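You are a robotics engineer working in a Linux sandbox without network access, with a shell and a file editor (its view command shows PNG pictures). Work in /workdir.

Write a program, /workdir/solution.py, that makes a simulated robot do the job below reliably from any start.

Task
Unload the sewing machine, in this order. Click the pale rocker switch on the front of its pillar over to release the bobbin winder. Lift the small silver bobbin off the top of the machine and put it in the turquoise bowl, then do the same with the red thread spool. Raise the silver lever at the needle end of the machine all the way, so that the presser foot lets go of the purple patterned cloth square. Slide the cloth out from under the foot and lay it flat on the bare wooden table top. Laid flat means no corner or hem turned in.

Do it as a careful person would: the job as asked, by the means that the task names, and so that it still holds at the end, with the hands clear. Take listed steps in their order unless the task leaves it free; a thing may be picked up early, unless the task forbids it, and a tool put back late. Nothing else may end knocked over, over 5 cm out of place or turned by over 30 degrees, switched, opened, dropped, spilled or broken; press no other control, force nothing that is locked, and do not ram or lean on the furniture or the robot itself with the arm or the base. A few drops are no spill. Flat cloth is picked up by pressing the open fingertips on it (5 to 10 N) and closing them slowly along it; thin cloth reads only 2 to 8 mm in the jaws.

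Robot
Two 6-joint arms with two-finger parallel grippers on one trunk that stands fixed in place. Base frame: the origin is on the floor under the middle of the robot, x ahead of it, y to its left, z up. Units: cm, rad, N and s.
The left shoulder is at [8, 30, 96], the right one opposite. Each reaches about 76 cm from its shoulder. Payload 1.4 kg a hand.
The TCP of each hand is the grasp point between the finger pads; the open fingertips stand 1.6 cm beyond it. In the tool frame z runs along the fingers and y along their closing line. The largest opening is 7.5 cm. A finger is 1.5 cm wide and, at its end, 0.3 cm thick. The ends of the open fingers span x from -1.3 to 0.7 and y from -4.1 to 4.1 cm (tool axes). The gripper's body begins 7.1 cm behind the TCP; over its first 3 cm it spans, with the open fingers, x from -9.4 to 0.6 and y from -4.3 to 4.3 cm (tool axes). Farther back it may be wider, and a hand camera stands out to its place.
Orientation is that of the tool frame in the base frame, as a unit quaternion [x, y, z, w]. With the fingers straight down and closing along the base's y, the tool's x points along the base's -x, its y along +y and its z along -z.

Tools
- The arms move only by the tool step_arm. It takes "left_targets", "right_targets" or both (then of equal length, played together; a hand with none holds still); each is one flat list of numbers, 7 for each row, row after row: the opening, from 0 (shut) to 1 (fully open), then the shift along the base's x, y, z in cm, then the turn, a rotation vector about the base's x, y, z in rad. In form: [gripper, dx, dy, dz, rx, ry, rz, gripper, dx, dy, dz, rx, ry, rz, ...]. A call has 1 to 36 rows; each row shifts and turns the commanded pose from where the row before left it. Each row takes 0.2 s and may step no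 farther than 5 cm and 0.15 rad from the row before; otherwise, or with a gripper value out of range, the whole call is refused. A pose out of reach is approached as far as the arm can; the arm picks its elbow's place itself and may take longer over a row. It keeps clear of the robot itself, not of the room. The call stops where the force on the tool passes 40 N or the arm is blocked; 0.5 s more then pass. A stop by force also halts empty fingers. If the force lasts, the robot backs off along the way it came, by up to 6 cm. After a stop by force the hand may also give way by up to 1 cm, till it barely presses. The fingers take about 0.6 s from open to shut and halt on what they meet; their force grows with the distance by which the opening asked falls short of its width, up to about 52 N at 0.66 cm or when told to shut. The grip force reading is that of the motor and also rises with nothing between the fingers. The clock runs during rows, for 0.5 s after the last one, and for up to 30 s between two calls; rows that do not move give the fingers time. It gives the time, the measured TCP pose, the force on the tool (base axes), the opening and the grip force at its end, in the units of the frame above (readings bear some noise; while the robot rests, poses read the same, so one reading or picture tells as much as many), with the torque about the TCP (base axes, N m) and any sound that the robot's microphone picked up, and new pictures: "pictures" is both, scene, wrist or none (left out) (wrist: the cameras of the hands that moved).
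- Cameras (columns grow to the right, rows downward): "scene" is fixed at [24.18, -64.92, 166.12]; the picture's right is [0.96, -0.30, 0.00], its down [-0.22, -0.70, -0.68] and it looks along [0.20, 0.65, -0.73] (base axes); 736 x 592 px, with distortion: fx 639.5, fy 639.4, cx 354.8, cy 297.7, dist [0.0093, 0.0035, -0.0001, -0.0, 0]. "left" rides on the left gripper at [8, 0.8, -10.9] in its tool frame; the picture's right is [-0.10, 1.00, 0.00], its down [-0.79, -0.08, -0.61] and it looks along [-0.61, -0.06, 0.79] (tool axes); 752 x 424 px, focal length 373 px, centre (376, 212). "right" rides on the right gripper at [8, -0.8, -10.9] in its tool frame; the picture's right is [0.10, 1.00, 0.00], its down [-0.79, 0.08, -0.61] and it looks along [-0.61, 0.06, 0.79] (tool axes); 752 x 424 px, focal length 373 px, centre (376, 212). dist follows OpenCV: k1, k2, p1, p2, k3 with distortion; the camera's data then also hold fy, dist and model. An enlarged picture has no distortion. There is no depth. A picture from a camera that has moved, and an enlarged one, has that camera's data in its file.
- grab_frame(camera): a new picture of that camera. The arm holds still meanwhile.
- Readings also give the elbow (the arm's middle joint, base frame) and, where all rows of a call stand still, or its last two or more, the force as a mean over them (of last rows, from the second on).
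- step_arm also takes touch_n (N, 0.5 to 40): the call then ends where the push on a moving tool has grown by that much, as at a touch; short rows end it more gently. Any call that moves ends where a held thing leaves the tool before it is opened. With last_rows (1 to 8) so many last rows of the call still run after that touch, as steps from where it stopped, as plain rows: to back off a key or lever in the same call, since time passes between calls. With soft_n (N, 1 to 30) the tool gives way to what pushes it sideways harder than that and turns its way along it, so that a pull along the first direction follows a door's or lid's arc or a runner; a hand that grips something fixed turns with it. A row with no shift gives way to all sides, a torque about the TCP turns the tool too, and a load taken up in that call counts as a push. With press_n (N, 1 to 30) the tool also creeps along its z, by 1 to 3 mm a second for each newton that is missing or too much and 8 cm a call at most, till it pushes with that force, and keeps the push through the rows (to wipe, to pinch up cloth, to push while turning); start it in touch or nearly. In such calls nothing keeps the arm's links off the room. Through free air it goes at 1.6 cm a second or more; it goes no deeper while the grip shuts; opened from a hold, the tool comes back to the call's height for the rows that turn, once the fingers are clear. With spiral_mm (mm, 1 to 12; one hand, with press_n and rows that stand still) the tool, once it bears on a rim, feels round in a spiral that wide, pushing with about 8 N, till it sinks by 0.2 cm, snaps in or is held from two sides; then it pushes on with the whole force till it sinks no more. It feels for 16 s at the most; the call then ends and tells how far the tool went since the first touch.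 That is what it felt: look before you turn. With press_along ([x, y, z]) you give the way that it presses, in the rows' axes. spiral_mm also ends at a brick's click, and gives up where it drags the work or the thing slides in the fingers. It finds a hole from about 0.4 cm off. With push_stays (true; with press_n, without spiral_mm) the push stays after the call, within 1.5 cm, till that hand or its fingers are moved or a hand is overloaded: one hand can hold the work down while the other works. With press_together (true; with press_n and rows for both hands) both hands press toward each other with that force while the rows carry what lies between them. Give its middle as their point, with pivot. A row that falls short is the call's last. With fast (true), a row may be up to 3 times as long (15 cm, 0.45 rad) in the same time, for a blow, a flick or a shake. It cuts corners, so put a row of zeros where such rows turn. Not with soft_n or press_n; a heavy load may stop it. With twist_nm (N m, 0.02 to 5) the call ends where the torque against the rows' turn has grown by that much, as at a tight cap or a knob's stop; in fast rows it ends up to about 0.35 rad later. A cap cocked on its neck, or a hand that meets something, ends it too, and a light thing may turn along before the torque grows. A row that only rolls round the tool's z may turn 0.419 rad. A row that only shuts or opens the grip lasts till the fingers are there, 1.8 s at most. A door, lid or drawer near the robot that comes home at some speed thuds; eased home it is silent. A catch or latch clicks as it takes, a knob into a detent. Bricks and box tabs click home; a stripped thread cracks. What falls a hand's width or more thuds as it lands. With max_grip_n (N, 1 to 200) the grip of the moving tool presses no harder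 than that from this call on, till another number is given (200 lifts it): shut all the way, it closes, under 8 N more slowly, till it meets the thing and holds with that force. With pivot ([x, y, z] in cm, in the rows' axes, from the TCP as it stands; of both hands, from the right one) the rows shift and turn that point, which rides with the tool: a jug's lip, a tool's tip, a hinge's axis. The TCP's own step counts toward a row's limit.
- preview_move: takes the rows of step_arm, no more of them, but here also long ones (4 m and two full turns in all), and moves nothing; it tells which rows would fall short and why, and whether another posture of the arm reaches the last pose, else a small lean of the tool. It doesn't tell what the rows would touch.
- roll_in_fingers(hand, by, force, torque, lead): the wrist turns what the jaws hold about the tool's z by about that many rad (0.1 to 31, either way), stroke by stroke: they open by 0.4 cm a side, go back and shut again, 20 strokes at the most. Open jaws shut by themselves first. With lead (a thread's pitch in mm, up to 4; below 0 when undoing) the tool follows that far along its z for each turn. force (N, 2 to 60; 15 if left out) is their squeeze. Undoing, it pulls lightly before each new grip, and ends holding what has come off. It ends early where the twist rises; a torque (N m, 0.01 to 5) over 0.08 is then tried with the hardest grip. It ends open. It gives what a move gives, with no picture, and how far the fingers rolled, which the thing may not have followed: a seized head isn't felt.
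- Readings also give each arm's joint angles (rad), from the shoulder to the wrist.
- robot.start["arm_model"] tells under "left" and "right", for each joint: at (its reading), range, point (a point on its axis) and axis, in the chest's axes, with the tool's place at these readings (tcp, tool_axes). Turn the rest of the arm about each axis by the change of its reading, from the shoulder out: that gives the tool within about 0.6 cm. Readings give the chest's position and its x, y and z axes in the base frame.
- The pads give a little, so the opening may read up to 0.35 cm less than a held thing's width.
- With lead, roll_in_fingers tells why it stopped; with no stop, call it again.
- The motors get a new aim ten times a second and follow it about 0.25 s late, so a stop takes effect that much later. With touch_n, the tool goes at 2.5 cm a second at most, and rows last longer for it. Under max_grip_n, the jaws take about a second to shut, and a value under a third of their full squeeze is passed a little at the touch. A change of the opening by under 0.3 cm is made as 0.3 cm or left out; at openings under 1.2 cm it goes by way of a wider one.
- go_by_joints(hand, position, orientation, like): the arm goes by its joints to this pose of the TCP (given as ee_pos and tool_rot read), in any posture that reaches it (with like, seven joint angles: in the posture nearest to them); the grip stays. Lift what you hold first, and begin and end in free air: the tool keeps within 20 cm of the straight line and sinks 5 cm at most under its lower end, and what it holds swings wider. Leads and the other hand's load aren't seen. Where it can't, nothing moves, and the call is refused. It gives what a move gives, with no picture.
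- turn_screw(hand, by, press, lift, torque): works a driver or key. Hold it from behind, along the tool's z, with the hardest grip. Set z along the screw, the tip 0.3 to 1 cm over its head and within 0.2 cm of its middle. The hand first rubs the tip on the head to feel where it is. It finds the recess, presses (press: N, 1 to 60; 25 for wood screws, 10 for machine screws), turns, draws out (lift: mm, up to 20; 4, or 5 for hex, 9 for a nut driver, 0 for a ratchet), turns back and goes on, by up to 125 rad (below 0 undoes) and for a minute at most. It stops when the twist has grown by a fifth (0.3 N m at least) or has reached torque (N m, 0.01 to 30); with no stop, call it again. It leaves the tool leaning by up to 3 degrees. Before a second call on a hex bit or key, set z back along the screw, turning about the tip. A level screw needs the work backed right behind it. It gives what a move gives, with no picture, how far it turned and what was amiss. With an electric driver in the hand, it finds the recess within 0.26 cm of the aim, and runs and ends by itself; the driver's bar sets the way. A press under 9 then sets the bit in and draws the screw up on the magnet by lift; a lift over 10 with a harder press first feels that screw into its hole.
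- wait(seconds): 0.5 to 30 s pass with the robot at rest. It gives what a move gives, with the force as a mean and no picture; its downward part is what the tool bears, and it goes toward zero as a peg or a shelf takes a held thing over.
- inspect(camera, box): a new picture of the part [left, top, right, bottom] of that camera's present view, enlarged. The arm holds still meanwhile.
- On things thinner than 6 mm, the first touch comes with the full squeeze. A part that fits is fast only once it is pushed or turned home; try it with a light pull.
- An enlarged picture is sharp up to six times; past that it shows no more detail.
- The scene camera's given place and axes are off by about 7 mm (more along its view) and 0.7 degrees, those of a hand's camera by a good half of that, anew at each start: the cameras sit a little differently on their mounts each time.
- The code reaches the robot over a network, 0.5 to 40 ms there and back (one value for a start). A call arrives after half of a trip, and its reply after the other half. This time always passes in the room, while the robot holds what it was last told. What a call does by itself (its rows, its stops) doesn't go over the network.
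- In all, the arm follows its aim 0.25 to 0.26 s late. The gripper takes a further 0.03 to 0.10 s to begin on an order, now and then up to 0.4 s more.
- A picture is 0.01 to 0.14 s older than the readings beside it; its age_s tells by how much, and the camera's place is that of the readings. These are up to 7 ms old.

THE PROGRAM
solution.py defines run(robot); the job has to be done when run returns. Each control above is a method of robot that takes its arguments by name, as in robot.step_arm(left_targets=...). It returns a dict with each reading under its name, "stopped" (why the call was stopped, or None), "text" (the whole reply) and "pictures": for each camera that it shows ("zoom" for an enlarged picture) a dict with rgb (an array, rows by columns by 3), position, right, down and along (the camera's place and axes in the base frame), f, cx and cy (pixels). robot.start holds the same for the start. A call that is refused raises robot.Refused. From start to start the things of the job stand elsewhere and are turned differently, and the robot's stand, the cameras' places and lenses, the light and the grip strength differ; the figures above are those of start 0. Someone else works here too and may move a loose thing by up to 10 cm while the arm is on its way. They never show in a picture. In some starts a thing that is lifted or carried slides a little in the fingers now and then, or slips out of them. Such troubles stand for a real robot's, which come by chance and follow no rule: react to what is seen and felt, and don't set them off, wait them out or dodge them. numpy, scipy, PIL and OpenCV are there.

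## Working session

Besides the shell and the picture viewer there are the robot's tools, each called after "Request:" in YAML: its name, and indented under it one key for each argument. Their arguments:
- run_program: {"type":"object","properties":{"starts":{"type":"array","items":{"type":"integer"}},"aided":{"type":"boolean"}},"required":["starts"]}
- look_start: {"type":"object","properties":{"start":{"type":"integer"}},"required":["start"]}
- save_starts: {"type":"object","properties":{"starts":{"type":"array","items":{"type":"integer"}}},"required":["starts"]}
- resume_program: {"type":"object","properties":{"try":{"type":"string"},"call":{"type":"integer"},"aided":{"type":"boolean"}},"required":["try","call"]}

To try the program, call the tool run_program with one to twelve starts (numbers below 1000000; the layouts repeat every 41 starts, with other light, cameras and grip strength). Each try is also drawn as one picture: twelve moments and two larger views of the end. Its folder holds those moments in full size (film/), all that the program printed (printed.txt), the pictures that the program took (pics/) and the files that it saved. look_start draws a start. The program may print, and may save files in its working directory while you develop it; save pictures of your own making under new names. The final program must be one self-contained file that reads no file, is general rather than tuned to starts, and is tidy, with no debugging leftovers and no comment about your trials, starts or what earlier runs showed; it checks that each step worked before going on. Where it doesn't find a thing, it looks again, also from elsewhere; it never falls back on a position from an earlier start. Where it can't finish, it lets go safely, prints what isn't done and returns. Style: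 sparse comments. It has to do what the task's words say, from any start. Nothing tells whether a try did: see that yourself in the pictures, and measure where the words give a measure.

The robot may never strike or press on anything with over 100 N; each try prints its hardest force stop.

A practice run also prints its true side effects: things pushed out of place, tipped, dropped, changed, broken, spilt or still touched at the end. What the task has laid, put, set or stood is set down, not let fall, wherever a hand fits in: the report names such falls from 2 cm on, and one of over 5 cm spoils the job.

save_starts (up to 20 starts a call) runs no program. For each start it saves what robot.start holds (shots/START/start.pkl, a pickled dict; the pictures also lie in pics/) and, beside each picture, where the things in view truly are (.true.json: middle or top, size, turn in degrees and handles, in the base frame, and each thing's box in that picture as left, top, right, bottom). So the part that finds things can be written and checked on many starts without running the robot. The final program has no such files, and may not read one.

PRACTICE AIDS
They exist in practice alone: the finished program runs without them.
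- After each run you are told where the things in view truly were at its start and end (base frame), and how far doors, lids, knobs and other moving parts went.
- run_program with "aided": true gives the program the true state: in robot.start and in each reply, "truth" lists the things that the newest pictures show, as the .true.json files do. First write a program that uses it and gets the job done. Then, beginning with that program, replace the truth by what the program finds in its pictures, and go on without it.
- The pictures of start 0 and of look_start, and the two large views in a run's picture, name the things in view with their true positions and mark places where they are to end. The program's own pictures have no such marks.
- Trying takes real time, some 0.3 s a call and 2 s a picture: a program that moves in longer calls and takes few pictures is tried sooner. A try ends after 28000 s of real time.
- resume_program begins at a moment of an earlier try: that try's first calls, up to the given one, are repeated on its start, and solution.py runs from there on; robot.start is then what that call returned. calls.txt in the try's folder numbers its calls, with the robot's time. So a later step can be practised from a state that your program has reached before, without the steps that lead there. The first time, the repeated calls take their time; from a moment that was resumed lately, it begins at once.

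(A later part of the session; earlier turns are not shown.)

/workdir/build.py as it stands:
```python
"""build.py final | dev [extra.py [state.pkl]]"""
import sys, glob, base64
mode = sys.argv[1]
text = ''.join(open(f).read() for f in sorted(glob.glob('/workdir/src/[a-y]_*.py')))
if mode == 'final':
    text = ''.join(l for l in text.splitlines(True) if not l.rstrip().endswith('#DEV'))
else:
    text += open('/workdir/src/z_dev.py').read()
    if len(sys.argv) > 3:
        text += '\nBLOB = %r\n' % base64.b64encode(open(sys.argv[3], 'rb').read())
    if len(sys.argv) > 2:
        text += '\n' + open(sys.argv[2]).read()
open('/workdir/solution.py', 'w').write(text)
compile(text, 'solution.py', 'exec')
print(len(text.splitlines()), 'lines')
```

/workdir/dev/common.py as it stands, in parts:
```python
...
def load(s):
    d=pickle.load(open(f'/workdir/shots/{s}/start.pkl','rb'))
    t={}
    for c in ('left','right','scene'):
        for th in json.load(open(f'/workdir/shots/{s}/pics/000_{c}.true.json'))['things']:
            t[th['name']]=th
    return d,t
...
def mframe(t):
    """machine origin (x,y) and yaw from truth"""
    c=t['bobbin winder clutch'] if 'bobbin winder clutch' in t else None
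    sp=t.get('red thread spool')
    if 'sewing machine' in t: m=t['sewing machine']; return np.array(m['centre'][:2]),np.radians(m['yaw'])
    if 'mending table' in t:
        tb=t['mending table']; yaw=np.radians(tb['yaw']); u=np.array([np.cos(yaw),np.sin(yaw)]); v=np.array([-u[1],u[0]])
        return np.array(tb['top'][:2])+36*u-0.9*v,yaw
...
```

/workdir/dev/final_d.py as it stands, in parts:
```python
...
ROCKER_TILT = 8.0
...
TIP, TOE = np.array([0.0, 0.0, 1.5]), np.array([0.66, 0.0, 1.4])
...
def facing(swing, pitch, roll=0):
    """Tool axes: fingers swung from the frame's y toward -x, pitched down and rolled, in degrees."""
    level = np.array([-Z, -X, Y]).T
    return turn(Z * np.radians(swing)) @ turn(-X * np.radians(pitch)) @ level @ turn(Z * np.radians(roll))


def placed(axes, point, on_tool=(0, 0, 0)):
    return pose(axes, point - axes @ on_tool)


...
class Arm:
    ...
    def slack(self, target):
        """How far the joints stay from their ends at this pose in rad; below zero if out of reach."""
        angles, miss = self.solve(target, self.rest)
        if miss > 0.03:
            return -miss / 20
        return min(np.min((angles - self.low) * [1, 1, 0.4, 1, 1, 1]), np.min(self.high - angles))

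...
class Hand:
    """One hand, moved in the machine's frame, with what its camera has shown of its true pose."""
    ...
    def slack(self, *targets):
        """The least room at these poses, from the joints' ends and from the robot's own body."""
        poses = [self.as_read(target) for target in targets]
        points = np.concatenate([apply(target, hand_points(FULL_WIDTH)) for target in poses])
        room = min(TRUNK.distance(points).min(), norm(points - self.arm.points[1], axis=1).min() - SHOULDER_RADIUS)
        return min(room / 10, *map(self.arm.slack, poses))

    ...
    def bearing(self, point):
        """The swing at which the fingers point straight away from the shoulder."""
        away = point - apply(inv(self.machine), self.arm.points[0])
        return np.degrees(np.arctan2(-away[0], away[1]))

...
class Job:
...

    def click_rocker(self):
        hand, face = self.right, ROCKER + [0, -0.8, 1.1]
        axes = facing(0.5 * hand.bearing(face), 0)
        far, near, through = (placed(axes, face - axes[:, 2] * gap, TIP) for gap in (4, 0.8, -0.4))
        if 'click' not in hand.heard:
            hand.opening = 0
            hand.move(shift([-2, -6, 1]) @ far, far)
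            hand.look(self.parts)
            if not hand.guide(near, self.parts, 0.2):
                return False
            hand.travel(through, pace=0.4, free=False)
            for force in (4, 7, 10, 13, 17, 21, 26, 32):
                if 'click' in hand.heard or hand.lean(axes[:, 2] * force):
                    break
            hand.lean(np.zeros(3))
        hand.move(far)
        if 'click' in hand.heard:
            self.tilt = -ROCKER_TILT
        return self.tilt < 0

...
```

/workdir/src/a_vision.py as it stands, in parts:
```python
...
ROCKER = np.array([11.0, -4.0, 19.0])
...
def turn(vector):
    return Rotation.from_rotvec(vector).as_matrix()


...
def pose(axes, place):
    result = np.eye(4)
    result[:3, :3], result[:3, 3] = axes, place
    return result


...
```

View /workdir/view/a.png

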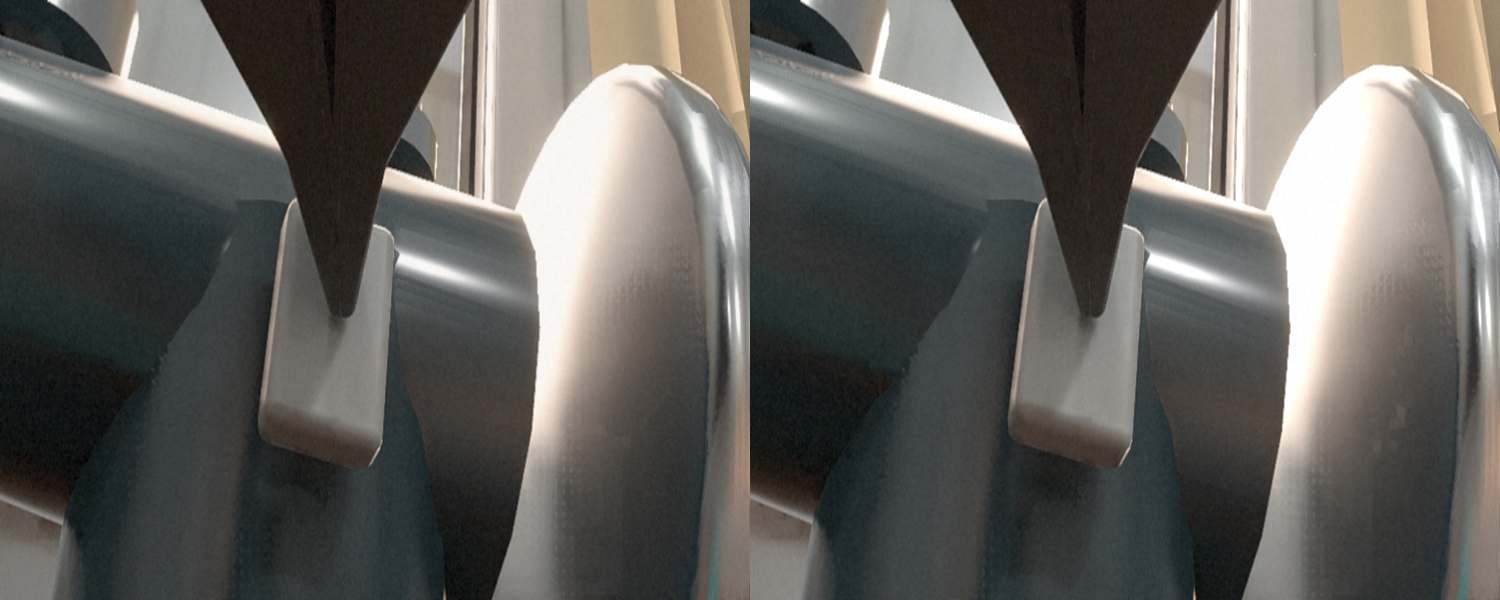

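```bash
cd /workdir; sed -n '1,48p' src/a_vision.py; sed -n '/^def finger_shapes/,/^class/p' src/a_vision.py | head -50; sed -n '/^BODY/,/^$/p' src/a_vision.py; ls shots | wc -l; ls shots | tr '\n' ' '; head -30 dev/t40.py; grep -ln "slack" dev/*.py | head -20
```

```text
"""Unload the sewing machine: rocker, bobbin, spool, lever, cloth.

Places are kept in the machine's frame: the origin is on the table under its
middle, x runs from the needle to the hand wheel, y from front to back, z up.
The hands are guided by fitting the machine's outline in their own cameras.
"""
from functools import lru_cache
from itertools import combinations

import cv2
import numpy as np
from scipy.linalg import block_diag
from scipy.spatial import ConvexHull
from scipy.spatial.transform import Rotation
import pickle  #DEV

inv, norm = np.linalg.inv, np.linalg.norm
X, Y, Z = np.eye(3)
RNG = np.random.default_rng(0)

TABLE_HEIGHT = 76.0
TABLE_LOW, TABLE_HIGH = np.array([-108.0, -24.1, -3.0]), np.array([36.0, 25.9, 0.0])
BED_TOP = 5.5
ROCKER = np.array([11.0, -4.0, 19.0])
ROCKER_TILT = 8.0
BOBBIN_CUP = np.array([12.5, 0.0, 25.0])
SPOOL_CUP = np.array([5.0, 0.0, 25.37])
LEVER = np.array([-16.3, 1.2, 16.0])
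LEVER_DOWN, LEVER_THICK = 50.0, 0.95
FOOT = np.array([-13.0, 0.0, BED_TOP])
CLOTH_SIDE, CLOTH_THICK = 12.8, 0.7
BOWL_RADIUS, BOWL_HEIGHT, BOWL_FLOOR = 5.5, 5.1, 0.4


class Unfinished(Exception):
    pass


class Slipped(Exception):
    pass


class Blocked(Exception):
    pass


# ---------------------------------------------------------------- geometry

def finger_shapes(width):
    """Both fingers in the tool frame."""
    kink = [(0.75, -0.05, -1.28), (0.75, 0.6, -1.28), (-2.39, -0.05, -1.28), (-2.39, 0.05, -1.28)]
    tip = [(0.66, -0.05, 1.35), (0.66, 0.22, 1.35), (-0.33, -0.05, 1.35), (-1.34, -0.05, 0.37)]
    root = [(0.82, -0.05, -5.22), (0.82, 2.17, -5.22), (0.58, 2.34, -6.14), (0.58, -0.05, -6.14),
            (-4.83, -0.05, -5.22), (-4.83, 0.45, -5.22)]
    return [Part('finger', (np.array(kink + end) + Y * width / 2) * [1, side, 1])
            for side in (-1, 1) for end in (tip, root)]


@lru_cache(None)
def hand_points(width):
    """Points all over the fingers, the gripper's body and the camera, in the tool frame."""
    finger = np.r_[box([-0.3, 0, 1.5], [0.7, 0.3, 1.6]), box([-9.1, 0, -7.1], [0.8, 2.35, -5])] + Y * width / 2
    camera = box([-1.3, -1.3, -2.6], [1.3, 1.3, 0]) @ turn(Y * 0.656) + [8, 0, -10.9]
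    body, bracket = box([-9.4, -4.3, -16], [0.6, 4.3, -7.1]), box([0, -1, -13], [8, 1, -12])
    solids = finger, finger * [1, -1, 1], camera, body, bracket
    return np.concatenate([Part('plain', points).surface() for points in solids])


# ------------------------------------------------------------------ seeing

# How a stuff differs from what lies behind it, in lightness, blueness and redness.
ANY = (0, 0, 0)
CONTRAST = {
    'enamel': {'room': (-1.3, 2, 0), 'table': (-0.5, 2.5, 0), 'wood': (0, 1.6, 0), 'white': (-2, 0, 0),
               'chrome': (-1, 1.5, 0), 'wheel': (-1, 1.5, 0)},
    'wood': {'room': (1.5, -1.5, 0), 'table': (1.5, -1.5, 0)},
    'white': {'enamel': (2, 0, 0)},
    'red': dict.fromkeys(('room', 'table', 'enamel', 'chrome', 'cream'), (0, 0, 1.8)),
    'cream': {'room': ANY, 'table': (1.5, 0, 0), 'red': (0, 0, -1.8), 'enamel': (1.5, 0, 0)},
    'chrome': {'room': ANY, 'table': ANY, 'enamel': ANY, 'wood': ANY, 'red': (0, 0, -1.5)},
    'shade': {'chrome': (-1.2, 0, 0), 'room': (-1.2, 0, 0)},
    'wheel': {'room': ANY},
    'turquoise': {'room': (0, 0, -1.2), 'table': (0, 0, -1.2), 'wood': (0, 0, -1.2), 'enamel': (0, 0, -1.5)},
    'finger': {'room': (-2.5, 1.5, -2.5)},
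}


def colours(rgb):
    """Lightness, blueness and redness; shade and exposure leave the last two alone."""
    log = np.log(rgb + 6.0)
    return np.stack([log.mean(-1), log[..., 2] - log[..., 0], log[..., 0] - log[..., 1]], -1)


class View:
BODY = machine_body()

44
0 1 10 11 12 13 14 15 16 17 18 19 2 20 21 22 23 24 25 26 27 28 29 3 30 31 32 33 34 35 36 37 38 39 4 40 41 5 6 64 7 71 8 9 from lib import *
import json
def pic(f):
    j=json.load(open(f[:-4]+'.json')); j=j.get('camera',j) if isinstance(j.get('camera'),dict) else j
    j['rgb']=cv2.imread(f)[...,::-1].copy(); return j
PARTS=BODY+rocker_shape(-8)+lever_shape(0)
def seen(f,start):
    d,t=load(start%41); o,yaw=mframe(t); M=pose(turn(Z*yaw),np.r_[o,76])
    v=View(pic(f)); best=None
    for k in range(3):
        g=inv(M)@v.given if best is None else best[0]
        r=fit([(v,PARTS)],g,spread(2.5 if k==0 else 1,3.5 if k==0 else 1.5),g[:3,3])
        if best is None or r[1]>best[1]: best=r
    v.frame=best[0]; return v,best[1]
if __name__=='__main__':
    out={}
    for d in sorted(glob.glob('/workdir/runs/057_*')):
        s=int(d.split('start')[1]); fs=sorted(glob.glob(d+'/pics/*_left.png'))
        for f in ([fs[-1]] if s!=832 else [d+f'/pics/{n}_left.png' for n in (155,177,199,213,234,254)]):
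            v,q=seen(f,s); c=find_cloth(v); out[f'{s}_{f[-12:-9]}']=c; k=corners_of(c); A=ConvexHull(k[:,:2]).volume
            print(s,f[-12:-9],'q%.2f'%q,'quad %.3f hull/quad %.3f'%(A/CLOTH_SIDE**2,ConvexHull(c[:,:2]).volume/A),norm(k-np.roll(k,1,0),axis=1))
    pickle.dump(out,open('/workdir/dev/cloths.pkl','wb'))
dev/final_a.py
dev/final_b.py
dev/final_c.py
dev/final_d.py
dev/reach.py
dev/t10.py
dev/t19.py
dev/t23.py
dev/t32.py
dev/t41.py
dev/t43.py
dev/t44.py
dev/t45.py
dev/t46.py
dev/t48.py
dev/t49.py
dev/t8.py
dev/x13.py
dev/x15.py
```

```bash
cd /workdir; sed -n '/^def machine_body/,/^BODY/p' src/a_vision.py; cat dev/lib.py; cat > dev/t70.py <<'E'
from lib import *
class R: pass
out=[]
for s in range(41):
    d,t=load(s); o,yaw=mframe(t); M=pose(turn(Z*yaw),np.r_[o,76])
    r=R(); r.start=d; h=Hand(r,'right'); h.machine=M; h.opening=0
    face=ROCKER+[0,-0.8,1.3]; row=[]
    for pitch in (0,6,10,14):
        axes=facing(0.5*h.bearing(face),pitch)
        P=[placed(axes,face-axes[:,2]*g,TIP) for g in (4,0.8,-0.4)]
        row.append(h.slack(*P))
    out.append(row+[0.5*h.bearing(face)])
out=np.array(out); print(out.min(0).round(2), out.max(0).round(2)); print(np.sort(out[:,:4],0)[:6].round(2))
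E
cd dev; python3 t70.py
```

```text
def machine_body():
    def ring(x, z, radius):
        return lathe([x, 0, z], X, [(0, radius)])
    return [
        Part('table', box(TABLE_LOW, TABLE_HIGH)),
        Part('wood', box([-21, -10.5, 0.05], [21, 10.5, 4.48], 0.8)),
        Part('enamel', box([-18.42, -8.45, 4.48], [18.42, 8.45, BED_TOP], 0.25)),
        Part('plain', box([-19.4, -8.6, BED_TOP - 0.1], [-5, 5, BED_TOP + CLOTH_THICK])),
        Part('enamel', lathe([11, 0, 0], Z, [(5.4, 4.45), (9.4, 3.1)])),
        Part('enamel', lathe([11, 0, 0], Z, [(9.4, 3.24), (20.5, 3.45)])),
        Part('enamel', np.r_[ring(-12, 20.48, 2.7), ring(0, 20.91, 2.47)]),
        Part('enamel', np.r_[ring(0, 20.91, 2.47), ring(15.0, 20.52, 3.28)]),
        Part('enamel', box([-15.6, -2.46, 12.55], [-11.3, 2.46, 23.96], 1.0)),
        Part('chrome', lathe(SPOOL_CUP, Z, [(-1.6, 1.97), (0, 1.97)])),
        Part('chrome', lathe(BOBBIN_CUP, Z, [(-0.9, 1.43), (0, 1.43)])),
        Part('shade', lathe(SPOOL_CUP, Z, [(-1.62, 1.97), (-1.6, 1.97)])),
        Part('shade', lathe(BOBBIN_CUP, Z, [(-0.92, 1.43), (-0.9, 1.43)])),
        Part('wheel', lathe([17.37, 0, 20.3], X, [(-0.75, 5.84), (-0.35, 6.2), (0.35, 6.2), (0.75, 5.84)], 32)),
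        Part('plain', box([-14.7, -5.4, 17.3], [-12.3, -2.5, 19.7])),
        Part('plain', box([9.8, -6.3, 11.8], [12.2, -3.4, 14.2])),
        Part('plain', lathe([0, 0, 14.5], X, [(21, 1.1), (28, 1.1)], 8)),
        Part('plain', box(FOOT + [-0.8, -1.6, 0.7], FOOT + [0.8, 1.6, 7.0])),
    ]


BODY = machine_body()
import sys,glob,time; sys.path.insert(0,'/workdir/dev')
from common import *
exec(''.join(l for f in sorted(glob.glob('/workdir/src/[a-y]_*.py')) for l in open(f) if not (l.rstrip().endswith('#DEV') and ('dlog' in l or 'dev_' in l))))
np.set_printoptions(precision=2,suppress=True,linewidth=200)
def rv(run,n):
    d=pickle.load(open(sorted(glob.glob(f'/workdir/runs/{run}*'),key=len)[0]+f'/v{n:03d}.pkl','rb'))
    g=d['given']; rgb=cv2.imdecode(d['png'],1)
    v=View(dict(rgb=rgb,f=d['f'],cx=d['centre'][0]+.5,cy=d['centre'][1]+.5,right=g[:3,0],down=g[:3,1],along=g[:3,2],position=g[:3,3]))
    v.frame=d['frame']; v.free=np.unpackbits(d['free'])[:v.free.size].reshape(v.free.shape); v.name=d['name']; return v
def draw(v,parts,frame=None,z=1,crop=None,name='',others=()):
    im=cv2.resize(gam(v.raw,0.75),None,fx=z,fy=z,interpolation=cv2.INTER_CUBIC)
    if len(parts):
        E=Edges(v,v.frame if frame is None else frame,parts,others,4)
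        if len(E):
            m,s=E.match(3)
            for p,a,b in zip(E.pixels,m,s): cv2.circle(im,tuple(((p+.5)*z-.5).round().astype(int)),1,(0,255,0) if abs(a)<1.5 and b>0.3 else (255,0,255),-1)
    if v.size[0]==752: im=im[::-1,::-1]
    if crop: im=im[int(crop[1]*z):int(crop[3]*z),int(crop[0]*z):int(crop[2]*z)]
    return label(im,name)
def unpack(d):
    g = d['given']
    v = View(dict(rgb=cv2.imdecode(d['jpg'], 1), f=d['f'], cx=d['centre'][0] + .5, cy=d['centre'][1] + .5, right=g[:3, 0], down=g[:3, 1], along=g[:3, 2], position=g[:3, 3]))
    v.frame, v.free = d['frame'], np.unpackbits(d['free'])[:v.free.size].reshape(v.free.shape)
    return v
def state(run,name):
    s=pickle.load(open(f'/workdir/runs/{run}/state_{name}.pkl','rb')); s['before']=[unpack(d) for d in s['before']]; return s
[  0.27   0.32   0.29   0.24 -19.46] [0.57 0.67 0.66 0.7  0.01]
[[0.27 0.32 0.29 0.24]
 [0.32 0.34 0.31 0.28]
 [0.35 0.34 0.31 0.28]
 [0.38 0.35 0.32 0.28]
 [0.38 0.35 0.32 0.28]
 [0.38 0.35 0.32 0.28]]
```

```bash
cd /workdir; cp -r src src_old6; python3 - <<'E'
p='src/c_job.py'; t=open(p).read()
old="""    def click_rocker(self):
        hand, face = self.right, ROCKER + [0, -0.8, 1.1]
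        axes = facing(0.5 * hand.bearing(face), 0)
"""
new="""    def click_rocker(self):
        \"\"\"Push its upper half in, with the flat fingertips leaning the way it has to tip.\"\"\"
        hand, face = self.right, ROCKER + [0, -0.8, 1.1]
        axes = facing(0.5 * hand.bearing(face), ROCKER_TILT + 2)
"""
assert old in t; open(p,'w').write(t.replace(old,new))
E
python3 build.py final; cp solution.py dev/final_e.py; diff dev/final_d.py solution.py; md5sum solution.py; for s in 710282 612162 716945 190529 888983 461571 474388 179987 753611 78548 403851 179423; do ls -d runs/*_start$s 2>/dev/null; done
```

```text
1348 lines
1028a1029
>         """Push its upper half in, with the flat fingertips leaning the way it has to tip."""
1030c1031
<         axes = facing(0.5 * hand.bearing(face), 0)
---
>         axes = facing(0.5 * hand.bearing(face), ROCKER_TILT + 2)
23f009e940c2e03a20aba1fb94b1e490  solution.py
```

Request:
run_program:
  starts: [710282,612162,716945,190529,888983,461571,474388,179987,753611,78548,403851,179423]

```text
start 710282: the program ran to its end; ended at 220 s after 146 calls; force stops 0; side effects: none; picture: runs/083_start710282/film.png
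truly, at the start (base frame, cm): bobbin winder clutch middle [69.9, -15.0, 95.0], turned to 16.0 degrees (shut 0.0, open 16.0); bobbin middle [73.9, -13.1, 101.2], turned -135.0 degrees; turquoise bowl middle [49.4, -16.3, 78.5], turned 77.0 degrees; red thread spool middle [68.6, -7.8, 102.4], turned -135.0 degrees; presser foot lever middle [53.4, 9.1, 90.3], turned to 50.0 degrees (shut 0.0, open 50.0); unsewn pot holder middle [55.2, 3.2, 81.8], its own corners [[45.9, 3.6, 81.9], [54.7, -5.6, 81.8], [64.3, 2.8, 81.8], [55.5, 12.0, 81.8]], 100% lying open; mending table top [40.3, 21.9, 76.0], turned -45.0 degrees; iron heat dial middle [44.9, 35.7, 83.9], turned to 0.0 degrees (shut 0.0, open 270.0); iron middle [43.8, 36.8, 83.6], turned -45.0 degrees; presser foot middle [56.3, 5.4, 83.7], slid to 1.2 (shut 0.0, open 1.2); thread tension knob middle [52.8, 2.6, 94.5], turned to 0.0 degrees (shut 0.0, open 240.0); iron cord middle [32.4, 59.9, 80.9]; stitch length knob middle [69.4, -15.4, 89.0], turned to 0.0 degrees (shut 0.0, open 180.0); blue thread spool middle [70.7, -35.4, 78.2], turned -135.0 degrees; sewing machine middle [65.1, -4.2, 88.7], turned -45.0 degrees; thread drawer middle [69.6, -23.8, 62.8], slid to 0.0 (shut 0.0, open 32.8)
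truly, at the end (base frame, cm): bobbin winder clutch middle [69.9, -15.0, 95.1], turned to 0.0 degrees (shut 0.0, open 16.0); bobbin middle [51.6, -15.8, 77.4], turned -81.0 degrees; turquoise bowl middle [49.7, -16.2, 78.5], turned 73.0 degrees; red thread spool middle [49.3, -16.1, 78.8], turned -126.0 degrees; presser foot lever middle [52.8, 9.7, 92.0], turned to 0.0 degrees (shut 0.0, open 50.0); unsewn pot holder middle [38.8, 15.5, 76.4], its own corners [[31.0, 20.1, 76.7], [34.3, 8.1, 76.3], [46.5, 10.9, 76.3], [43.1, 23.1, 76.3]], 100% lying open; mending table top [40.3, 21.9, 76.0], turned -45.0 degrees; iron heat dial middle [44.9, 35.7, 83.9], turned to 0.0 degrees (shut 0.0, open 270.0); iron middle [43.8, 36.8, 83.6], turned -45.0 degrees; iron plug middle [34.5, 67.0, 99.0], turned -45.0 degrees; iron cord middle [32.4, 59.9, 80.9]; creased tea towel middle [1.6, 47.9, 77.5], its own corners [[-20.4, 51.4, 77.5], [3.3, 27.7, 77.5], [21.7, 43.7, 77.5], [-2.0, 67.4, 77.5]], 100% lying open; table ironing board middle [1.4, 48.1, 76.7], turned -45.0 degrees; thread tension knob middle [52.8, 2.6, 94.5], turned to 0.0 degrees (shut 0.0, open 240.0)
truly, parts that move: bobbin winder clutch turns from 0 (shut) to 16 (open) degrees: 16 at the start, -0 to 16 on the way, 0 at the end; presser foot lever turns from 0 (shut) to 50 (open) degrees: 50 at the start, -0 to 50 on the way, 0 at the end; iron heat dial turns from 0 (shut) to 270 (open) degrees: 0 at the start, 0 to 0 on the way, 0 at the end; presser foot slides from 0 (shut) to 12 (open) mm: 12 at the start, -0 to 12 on the way, 0 at the end; thread tension knob turns from 0 (shut) to 240 (open) degrees: 0 at the start, 0 to 0 on the way, 0 at the end; stitch length knob turns from 0 (shut) to 180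 (open) degrees: 0 at the start, 0 to 0 on the way, 0 at the end; thread drawer slides from 0 (shut) to 328 (open) mm: 0 at the start, 0 to 0 on the way, 0 at the end; sewing machine flywheel turns from 0 (shut) to 360 (open) degrees: -0 at the start, -0 to -0 on the way, 0 at the end

start 612162: the program ran to its end; ended at 181 s after 123 calls; force stops 0; side effects: none; picture: runs/083_start612162/film.png
truly, at the start (base frame, cm): bobbin winder clutch middle [62.8, -15.0, 95.0], turned to 16.0 degrees (shut 0.0, open 16.0); bobbin middle [66.8, -13.1, 101.2], turned -135.0 degrees; turquoise bowl middle [50.8, -25.9, 78.5], turned 99.0 degrees; red thread spool middle [61.5, -7.8, 102.4], turned -135.0 degrees; presser foot lever middle [46.3, 9.1, 90.3], turned to 50.0 degrees (shut 0.0, open 50.0); unsewn pot holder middle [48.2, 3.2, 81.8], its own corners [[38.8, 3.6, 81.9], [47.7, -5.6, 81.8], [57.2, 2.8, 81.8], [48.4, 12.0, 81.8]], 100% lying open; mending table top [33.2, 21.9, 76.0], turned -45.0 degrees; iron heat dial middle [37.8, 35.7, 83.9], turned to 0.0 degrees (shut 0.0, open 270.0); iron middle [36.8, 36.8, 83.6], turned -45.0 degrees; blue thread spool middle [63.6, -35.4, 78.2], turned -135.0 degrees; stitch length knob middle [62.4, -15.4, 89.0], turned to 0.0 degrees (shut 0.0, open 180.0); iron cord middle [25.3, 59.9, 80.9]; presser foot middle [49.2, 5.4, 83.7], slid to 1.2 (shut 0.0, open 1.2); thread tension knob middle [45.7, 2.6, 94.5], turned to 0.0 degrees (shut 0.0, open 240.0); sewing machine middle [58.0, -4.2, 88.7], turned -45.0 degrees; sewing machine flywheel middle [70.4, -16.6, 96.5], turned to -0.0 degrees (shut 0.0, open 360.0)
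truly, at the end (base frame, cm): bobbin winder clutch middle [62.8, -15.0, 95.1], turned to 0.0 degrees (shut 0.0, open 16.0); bobbin middle [52.8, -25.4, 77.4], turned -75.0 degrees; turquoise bowl middle [51.0, -25.8, 78.5], turned 104.0 degrees; red thread spool middle [50.9, -27.1, 78.3], turned -120.0 degrees; presser foot lever middle [45.8, 9.7, 92.0], turned to 0.0 degrees (shut 0.0, open 50.0); unsewn pot holder middle [30.7, 15.0, 76.4], its own corners [[23.9, 20.7, 76.5], [25.0, 8.3, 76.3], [37.4, 9.1, 76.4], [36.3, 21.7, 76.3]], 100% lying open; mending table top [33.2, 21.9, 76.0], turned -45.0 degrees; iron heat dial middle [37.8, 35.7, 83.9], turned to 0.0 degrees (shut 0.0, open 270.0); iron middle [36.8, 36.8, 83.6], turned -45.0 degrees; iron cord middle [25.3, 59.9, 80.9]; thread tension knob middle [45.7, 2.6, 94.5], turned to 0.0 degrees (shut 0.0, open 240.0); presser foot middle [49.2, 5.4, 84.9], slid to 0.0 (shut 0.0, open 1.2)
truly, parts that move: bobbin winder clutch turns from 0 (shut) to 16 (open) degrees: 16 at the start, -0 to 16 on the way, 0 at the end; presser foot lever turns from 0 (shut) to 50 (open) degrees: 50 at the start, -0 to 50 on the way, 0 at the end; iron heat dial turns from 0 (shut) to 270 (open) degrees: 0 at the start, 0 to 0 on the way, 0 at the end; stitch length knob turns from 0 (shut) to 180 (open) degrees: 0 at the start, 0 to 0 on the way, 0 at the end; presser foot slides from 0 (shut) to 12 (open) mm: 12 at the start, 0 to 12 on the way, 0 at the end; thread tension knob turns from 0 (shut) to 240 (open) degrees: 0 at the start, 0 to 0 on the way, 0 at the end; sewing machine flywheel turns from 0 (shut) to 360 (open) degrees: -0 at the start, -0 to -0 on the way, 0 at the end; thread drawer slides from 0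 (shut) to 328 (open) mm: 0 at the start, 0 to 0 on the way, 0 at the end

start 716945: the program ran to its end; ended at 184 s after 126 calls; force stops 0; side effects: none; picture: runs/083_start716945/film.png
truly, at the start (base frame, cm): bobbin winder clutch middle [62.8, -15.0, 95.0], turned to 16.0 degrees (shut 0.0, open 16.0); bobbin middle [66.8, -13.1, 101.2], turned -135.0 degrees; turquoise bowl middle [44.1, -19.2, 78.5], turned -91.0 degrees; red thread spool middle [61.5, -7.8, 102.4], turned -135.0 degrees; presser foot lever middle [46.3, 9.1, 90.3], turned to 50.0 degrees (shut 0.0, open 50.0); unsewn pot holder middle [48.2, 3.2, 81.8], its own corners [[38.8, 3.6, 81.9], [47.7, -5.6, 81.8], [57.2, 2.8, 81.8], [48.4, 12.0, 81.8]], 100% lying open; mending table top [33.2, 21.9, 76.0], turned -45.0 degrees; iron heat dial middle [37.8, 35.7, 83.9], turned to 0.0 degrees (shut 0.0, open 270.0); iron middle [36.8, 36.8, 83.6], turned -45.0 degrees; blue thread spool middle [63.6, -35.4, 78.2], turned -135.0 degrees; stitch length knob middle [62.4, -15.4, 89.0], turned to 0.0 degrees (shut 0.0, open 180.0); iron cord middle [25.3, 59.9, 80.9]; presser foot middle [49.2, 5.4, 83.7], slid to 1.2 (shut 0.0, open 1.2); thread tension knob middle [45.7, 2.6, 94.5], turned to 0.0 degrees (shut 0.0, open 240.0); sewing machine middle [58.0, -4.2, 88.7], turned -45.0 degrees; sewing machine flywheel middle [70.4, -16.6, 96.5], turned to -0.0 degrees (shut 0.0, open 360.0)
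truly, at the end (base frame, cm): bobbin winder clutch middle [62.8, -15.0, 95.1], turned to 0.0 degrees (shut 0.0, open 16.0); bobbin middle [46.0, -18.5, 77.4], turned -71.0 degrees; turquoise bowl middle [44.3, -19.2, 78.5], turned -90.0 degrees; red thread spool middle [44.2, -19.5, 78.9], turned -122.0 degrees; presser foot lever middle [45.8, 9.7, 92.0], turned to 0.0 degrees (shut 0.0, open 50.0); unsewn pot holder middle [31.2, 15.1, 76.4], its own corners [[24.1, 20.6, 76.5], [25.7, 8.3, 76.3], [38.1, 9.4, 76.3], [36.6, 22.0, 76.3]], 100% lying open; mending table top [33.2, 21.9, 76.0], turned -45.0 degrees; iron heat dial middle [37.8, 35.7, 83.9], turned to 0.0 degrees (shut 0.0, open 270.0); iron middle [36.8, 36.8, 83.6], turned -45.0 degrees; iron cord middle [25.3, 59.9, 80.9]; thread tension knob middle [45.7, 2.6, 94.5], turned to 0.0 degrees (shut 0.0, open 240.0); presser foot middle [49.2, 5.4, 84.9], slid to 0.0 (shut 0.0, open 1.2)
truly, parts that move: bobbin winder clutch turns from 0 (shut) to 16 (open) degrees: 16 at the start, -0 to 16 on the way, 0 at the end; presser foot lever turns from 0 (shut) to 50 (open) degrees: 50 at the start, -0 to 50 on the way, 0 at the end; iron heat dial turns from 0 (shut) to 270 (open) degrees: 0 at the start, 0 to 0 on the way, 0 at the end; stitch length knob turns from 0 (shut) to 180 (open) degrees: 0 at the start, 0 to 0 on the way, 0 at the end; presser foot slides from 0 (shut) to 12 (open) mm: 12 at the start, 0 to 12 on the way, 0 at the end; thread tension knob turns from 0 (shut) to 240 (open) degrees: 0 at the start, 0 to 0 on the way, 0 at the end; sewing machine flywheel turns from 0 (shut) to 360 (open) degrees: -0 at the start, -0 to -0 on the way, -0 at the end; thread drawer slides from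 0 (shut) to 328 (open) mm: 0 at the start, 0 to 0 on the way, 0 at the end

start 190529: the program ran to its end; ended at 183 s after 128 calls; force stops 0; side effects: none; picture: runs/083_start190529/film.png
truly, at the start (base frame, cm): bobbin winder clutch middle [69.9, -15.0, 95.0], turned to 16.0 degrees (shut 0.0, open 16.0); bobbin middle [73.9, -13.1, 101.2], turned -135.0 degrees; turquoise bowl middle [61.0, -29.3, 78.5], turned 166.0 degrees; red thread spool middle [68.6, -7.8, 102.4], turned -135.0 degrees; presser foot lever middle [53.4, 9.1, 90.3], turned to 50.0 degrees (shut 0.0, open 50.0); unsewn pot holder middle [55.2, 3.2, 81.8], its own corners [[45.9, 3.6, 81.9], [54.7, -5.6, 81.8], [64.3, 2.8, 81.8], [55.5, 12.0, 81.8]], 100% lying open; mending table top [40.3, 21.9, 76.0], turned -45.0 degrees; iron heat dial middle [44.9, 35.7, 83.9], turned to 0.0 degrees (shut 0.0, open 270.0); iron middle [43.8, 36.8, 83.6], turned -45.0 degrees; presser foot middle [56.3, 5.4, 83.7], slid to 1.2 (shut 0.0, open 1.2); thread tension knob middle [52.8, 2.6, 94.5], turned to 0.0 degrees (shut 0.0, open 240.0); iron cord middle [32.4, 59.9, 80.9]; blue thread spool middle [70.7, -35.4, 78.2], turned -135.0 degrees; stitch length knob middle [69.4, -15.4, 89.0], turned to 0.0 degrees (shut 0.0, open 180.0); sewing machine middle [65.1, -4.2, 88.7], turned -45.0 degrees; thread drawer middle [69.6, -23.8, 62.8], slid to 0.0 (shut 0.0, open 32.8)
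truly, at the end (base frame, cm): bobbin winder clutch middle [69.9, -15.0, 95.1], turned to 0.0 degrees (shut 0.0, open 16.0); bobbin middle [63.1, -29.6, 77.4], turned -89.0 degrees; turquoise bowl middle [61.2, -29.4, 78.5], turned 165.0 degrees; red thread spool middle [60.9, -29.6, 78.9], turned -139.0 degrees; presser foot lever middle [52.8, 9.7, 92.0], turned to 0.0 degrees (shut 0.0, open 50.0); unsewn pot holder middle [38.4, 15.5, 76.4], its own corners [[30.8, 20.2, 76.7], [33.6, 8.2, 76.3], [45.8, 10.7, 76.3], [43.0, 22.8, 76.3]], 100% lying open; mending table top [40.3, 21.9, 76.0], turned -45.0 degrees; iron heat dial middle [44.9, 35.7, 83.9], turned to 0.0 degrees (shut 0.0, open 270.0); iron middle [43.8, 36.8, 83.6], turned -45.0 degrees; iron plug middle [34.5, 67.0, 99.0], turned -45.0 degrees; iron cord middle [32.4, 59.9, 80.9]; creased tea towel middle [1.6, 47.9, 77.5], its own corners [[-20.4, 51.4, 77.5], [3.3, 27.7, 77.5], [21.7, 43.7, 77.5], [-2.0, 67.4, 77.5]], 100% lying open; table ironing board middle [1.4, 48.1, 76.7], turned -45.0 degrees; thread tension knob middle [52.8, 2.6, 94.5], turned to 0.0 degrees (shut 0.0, open 240.0)
truly, parts that move: bobbin winder clutch turns from 0 (shut) to 16 (open) degrees: 16 at the start, -0 to 16 on the way, 0 at the end; presser foot lever turns from 0 (shut) to 50 (open) degrees: 50 at the start, -0 to 50 on the way, 0 at the end; iron heat dial turns from 0 (shut) to 270 (open) degrees: 0 at the start, 0 to 0 on the way, 0 at the end; presser foot slides from 0 (shut) to 12 (open) mm: 12 at the start, 0 to 12 on the way, 0 at the end; thread tension knob turns from 0 (shut) to 240 (open) degrees: 0 at the start, 0 to 0 on the way, 0 at the end; stitch length knob turns from 0 (shut) to 180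 (open) degrees: 0 at the start, 0 to 0 on the way, 0 at the end; thread drawer slides from 0 (shut) to 328 (open) mm: 0 at the start, 0 to 0 on the way, 0 at the end; sewing machine flywheel turns from 0 (shut) to 360 (open) degrees: -0 at the start, -0 to -0 on the way, 0 at the end

start 888983: the program ran to its end; ended at 181 s after 127 calls; force stops 0; side effects: none; picture: runs/083_start888983/film.png
truly, at the start (base frame, cm): bobbin winder clutch middle [62.8, -15.0, 95.0], turned to 16.0 degrees (shut 0.0, open 16.0); bobbin middle [66.8, -13.1, 101.2], turned -135.0 degrees; turquoise bowl middle [47.7, -21.1, 78.5], turned 29.0 degrees; red thread spool middle [61.5, -7.8, 102.4], turned -135.0 degrees; presser foot lever middle [46.3, 9.1, 90.3], turned to 50.0 degrees (shut 0.0, open 50.0); unsewn pot holder middle [48.2, 3.2, 81.8], its own corners [[38.8, 3.6, 81.9], [47.7, -5.6, 81.8], [57.2, 2.8, 81.8], [48.4, 12.0, 81.8]], 100% lying open; mending table top [33.2, 21.9, 76.0], turned -45.0 degrees; iron heat dial middle [37.8, 35.7, 83.9], turned to 0.0 degrees (shut 0.0, open 270.0); iron middle [36.8, 36.8, 83.6], turned -45.0 degrees; blue thread spool middle [63.6, -35.4, 78.2], turned -135.0 degrees; stitch length knob middle [62.4, -15.4, 89.0], turned to 0.0 degrees (shut 0.0, open 180.0); presser foot middle [49.2, 5.4, 83.7], slid to 1.2 (shut 0.0, open 1.2); iron cord middle [25.3, 59.9, 80.9]; thread tension knob middle [45.7, 2.6, 94.5], turned to 0.0 degrees (shut 0.0, open 240.0); sewing machine middle [58.0, -4.2, 88.7], turned -45.0 degrees; sewing machine flywheel middle [70.4, -16.6, 96.5], turned to -0.0 degrees (shut 0.0, open 360.0)
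truly, at the end (base frame, cm): bobbin winder clutch middle [62.8, -15.0, 95.1], turned to 0.0 degrees (shut 0.0, open 16.0); bobbin middle [49.7, -20.2, 77.4], turned -72.0 degrees; turquoise bowl middle [48.0, -20.9, 78.5], turned 32.0 degrees; red thread spool middle [47.8, -21.2, 78.9], turned -124.0 degrees; presser foot lever middle [45.8, 9.7, 92.0], turned to 0.0 degrees (shut 0.0, open 50.0); unsewn pot holder middle [32.1, 15.2, 76.4], its own corners [[24.9, 20.4, 76.6], [26.8, 8.2, 76.3], [39.2, 9.8, 76.3], [37.3, 22.2, 76.3]], 100% lying open; mending table top [33.2, 21.9, 76.0], turned -45.0 degrees; iron heat dial middle [37.8, 35.7, 83.9], turned to 0.0 degrees (shut 0.0, open 270.0); iron middle [36.8, 36.8, 83.6], turned -45.0 degrees; iron plug middle [27.4, 67.0, 99.0], turned -45.0 degrees; iron cord middle [25.3, 59.9, 80.9]; thread tension knob middle [45.7, 2.6, 94.5], turned to 0.0 degrees (shut 0.0, open 240.0); presser foot middle [49.2, 5.4, 84.9], slid to 0.0 (shut 0.0, open 1.2)
truly, parts that move: bobbin winder clutch turns from 0 (shut) to 16 (open) degrees: 16 at the start, -0 to 16 on the way, 0 at the end; presser foot lever turns from 0 (shut) to 50 (open) degrees: 50 at the start, -0 to 50 on the way, 0 at the end; iron heat dial turns from 0 (shut) to 270 (open) degrees: 0 at the start, 0 to 0 on the way, 0 at the end; stitch length knob turns from 0 (shut) to 180 (open) degrees: 0 at the start, 0 to 0 on the way, 0 at the end; presser foot slides from 0 (shut) to 12 (open) mm: 12 at the start, 0 to 12 on the way, 0 at the end; thread tension knob turns from 0 (shut) to 240 (open) degrees: 0 at the start, 0 to 0 on the way, 0 at the end; sewing machine flywheel turns from 0 (shut) to 360 (open) degrees: -0 at the start, -0 to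 -0 on the way, 0 at the end; thread drawer slides from 0 (shut) to 328 (open) mm: 0 at the start, 0 to 0 on the way, 0 at the end

start 461571: the program ran to its end; ended at 188 s after 129 calls; force stops 0; side effects: none; picture: runs/083_start461571/film.png
truly, at the start (base frame, cm): bobbin winder clutch middle [76.9, -22.1, 95.0], turned to 16.0 degrees (shut 0.0, open 16.0); bobbin middle [81.0, -20.2, 101.2], turned -135.0 degrees; turquoise bowl middle [65.3, -34.6, 78.5], turned 52.0 degrees; red thread spool middle [75.7, -14.8, 102.4], turned -135.0 degrees; presser foot lever middle [60.4, 2.1, 90.3], turned to 50.0 degrees (shut 0.0, open 50.0); unsewn pot holder middle [62.3, -3.8, 81.8], its own corners [[52.9, -3.5, 81.9], [61.8, -12.7, 81.8], [71.4, -4.3, 81.8], [62.5, 5.0, 81.8]], 100% lying open; mending table top [47.4, 14.8, 76.0], turned -45.0 degrees; iron heat dial middle [52.0, 28.6, 83.9], turned to 0.0 degrees (shut 0.0, open 270.0); iron middle [50.9, 29.7, 83.6], turned -45.0 degrees; iron cord middle [39.4, 52.8, 80.9]; thread tension knob middle [59.9, -4.5, 94.5], turned to 0.0 degrees (shut 0.0, open 240.0); creased tea towel middle [8.7, 40.8, 77.5], its own corners [[-13.3, 44.4, 77.5], [10.4, 20.7, 77.5], [28.8, 36.6, 77.5], [5.0, 60.4, 77.5]], 100% lying open; table ironing board middle [8.5, 41.0, 76.7], turned -45.0 degrees; presser foot middle [63.4, -1.7, 83.7], slid to 1.2 (shut 0.0, open 1.2); stitch length knob middle [76.5, -22.5, 89.0], turned to 0.0 degrees (shut 0.0, open 180.0); sewing machine middle [72.1, -11.3, 88.7], turned -45.0 degrees
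truly, at the end (base frame, cm): bobbin winder clutch middle [76.9, -22.1, 95.1], turned to 0.0 degrees (shut 0.0, open 16.0); bobbin middle [67.4, -34.5, 77.4], turned -95.0 degrees; turquoise bowl middle [65.5, -34.6, 78.5], turned 52.0 degrees; red thread spool middle [64.9, -34.7, 78.8], turned -148.0 degrees; presser foot lever middle [59.9, 2.6, 92.0], turned to 0.0 degrees (shut 0.0, open 50.0); unsewn pot holder middle [45.7, 8.5, 76.4], its own corners [[38.2, 13.3, 76.6], [40.8, 1.2, 76.3], [53.1, 3.5, 76.3], [50.5, 15.7, 76.3]], 100% lying open; mending table top [47.4, 14.8, 76.0], turned -45.0 degrees; iron plug middle [41.6, 60.0, 99.0], turned -45.0 degrees; iron heat dial middle [52.0, 28.6, 83.9], turned to 0.0 degrees (shut 0.0, open 270.0); iron cord middle [39.4, 52.8, 80.9]; creased tea towel middle [8.7, 40.8, 77.5], its own corners [[-13.3, 44.4, 77.5], [10.4, 20.7, 77.5], [28.8, 36.6, 77.5], [5.0, 60.4, 77.5]], 100% lying open; table ironing board middle [8.5, 41.0, 76.7], turned -45.0 degrees; iron middle [50.9, 29.7, 83.6], turned -45.0 degrees
truly, parts that move: bobbin winder clutch turns from 0 (shut) to 16 (open) degrees: 16 at the start, 0 to 16 on the way, 0 at the end; presser foot lever turns from 0 (shut) to 50 (open) degrees: 50 at the start, -0 to 50 on the way, 0 at the end; iron heat dial turns from 0 (shut) to 270 (open) degrees: 0 at the start, 0 to 0 on the way, 0 at the end; thread tension knob turns from 0 (shut) to 240 (open) degrees: 0 at the start, 0 to 0 on the way, 0 at the end; presser foot slides from 0 (shut) to 12 (open) mm: 12 at the start, 0 to 12 on the way, 0 at the end; stitch length knob turns from 0 (shut) to 180 (open) degrees: 0 at the start, 0 to 0 on the way, 0 at the end; sewing machine flywheel turns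 from 0 (shut) to 360 (open) degrees: -0 at the start, -0 to -0 on the way, 0 at the end; sewing machine crank turns from 0 (shut) to 360 (open) degrees: -0 at the start, -0 to -0 on the way, 0 at the end

start 474388: the program ran to its end; ended at 187 s after 122 calls; force stops 0; side effects: none; picture: runs/083_start474388/film.png
truly, at the start (base frame, cm): bobbin winder clutch middle [62.8, -15.0, 95.0], turned to 16.0 degrees (shut 0.0, open 16.0); bobbin middle [66.8, -13.1, 101.2], turned -135.0 degrees; turquoise bowl middle [44.5, -19.3, 78.5], turned -142.0 degrees; red thread spool middle [61.5, -7.8, 102.4], turned -135.0 degrees; presser foot lever middle [46.3, 9.1, 90.3], turned to 50.0 degrees (shut 0.0, open 50.0); unsewn pot holder middle [48.2, 3.2, 81.8], its own corners [[38.8, 3.6, 81.9], [47.7, -5.6, 81.8], [57.2, 2.8, 81.8], [48.4, 12.0, 81.8]], 100% lying open; mending table top [33.2, 21.9, 76.0], turned -45.0 degrees; iron heat dial middle [37.8, 35.7, 83.9], turned to 0.0 degrees (shut 0.0, open 270.0); iron middle [36.8, 36.8, 83.6], turned -45.0 degrees; blue thread spool middle [63.6, -35.4, 78.2], turned -135.0 degrees; stitch length knob middle [62.4, -15.4, 89.0], turned to 0.0 degrees (shut 0.0, open 180.0); iron cord middle [25.3, 59.9, 80.9]; presser foot middle [49.2, 5.4, 83.7], slid to 1.2 (shut 0.0, open 1.2); thread tension knob middle [45.7, 2.6, 94.5], turned to 0.0 degrees (shut 0.0, open 240.0); sewing machine middle [58.0, -4.2, 88.7], turned -45.0 degrees; sewing machine flywheel middle [70.4, -16.6, 96.5], turned to -0.0 degrees (shut 0.0, open 360.0)
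truly, at the end (base frame, cm): bobbin winder clutch middle [62.8, -15.0, 95.1], turned to 0.0 degrees (shut 0.0, open 16.0); bobbin middle [46.6, -18.6, 77.4], turned -74.0 degrees; turquoise bowl middle [44.7, -19.2, 78.5], turned -142.0 degrees; red thread spool middle [44.6, -19.5, 78.9], turned -127.0 degrees; presser foot lever middle [45.8, 9.7, 92.0], turned to 0.0 degrees (shut 0.0, open 50.0); unsewn pot holder middle [30.9, 15.3, 76.4], its own corners [[23.9, 20.9, 76.6], [25.2, 8.6, 76.3], [37.5, 9.3, 76.3], [36.4, 21.9, 76.3]], 100% lying open; mending table top [33.2, 21.9, 76.0], turned -45.0 degrees; iron heat dial middle [37.8, 35.7, 83.9], turned to 0.0 degrees (shut 0.0, open 270.0); iron middle [36.8, 36.8, 83.6], turned -45.0 degrees; iron cord middle [25.3, 59.9, 80.9]; thread tension knob middle [45.7, 2.6, 94.5], turned to 0.0 degrees (shut 0.0, open 240.0); presser foot middle [49.2, 5.4, 84.9], slid to 0.0 (shut 0.0, open 1.2)
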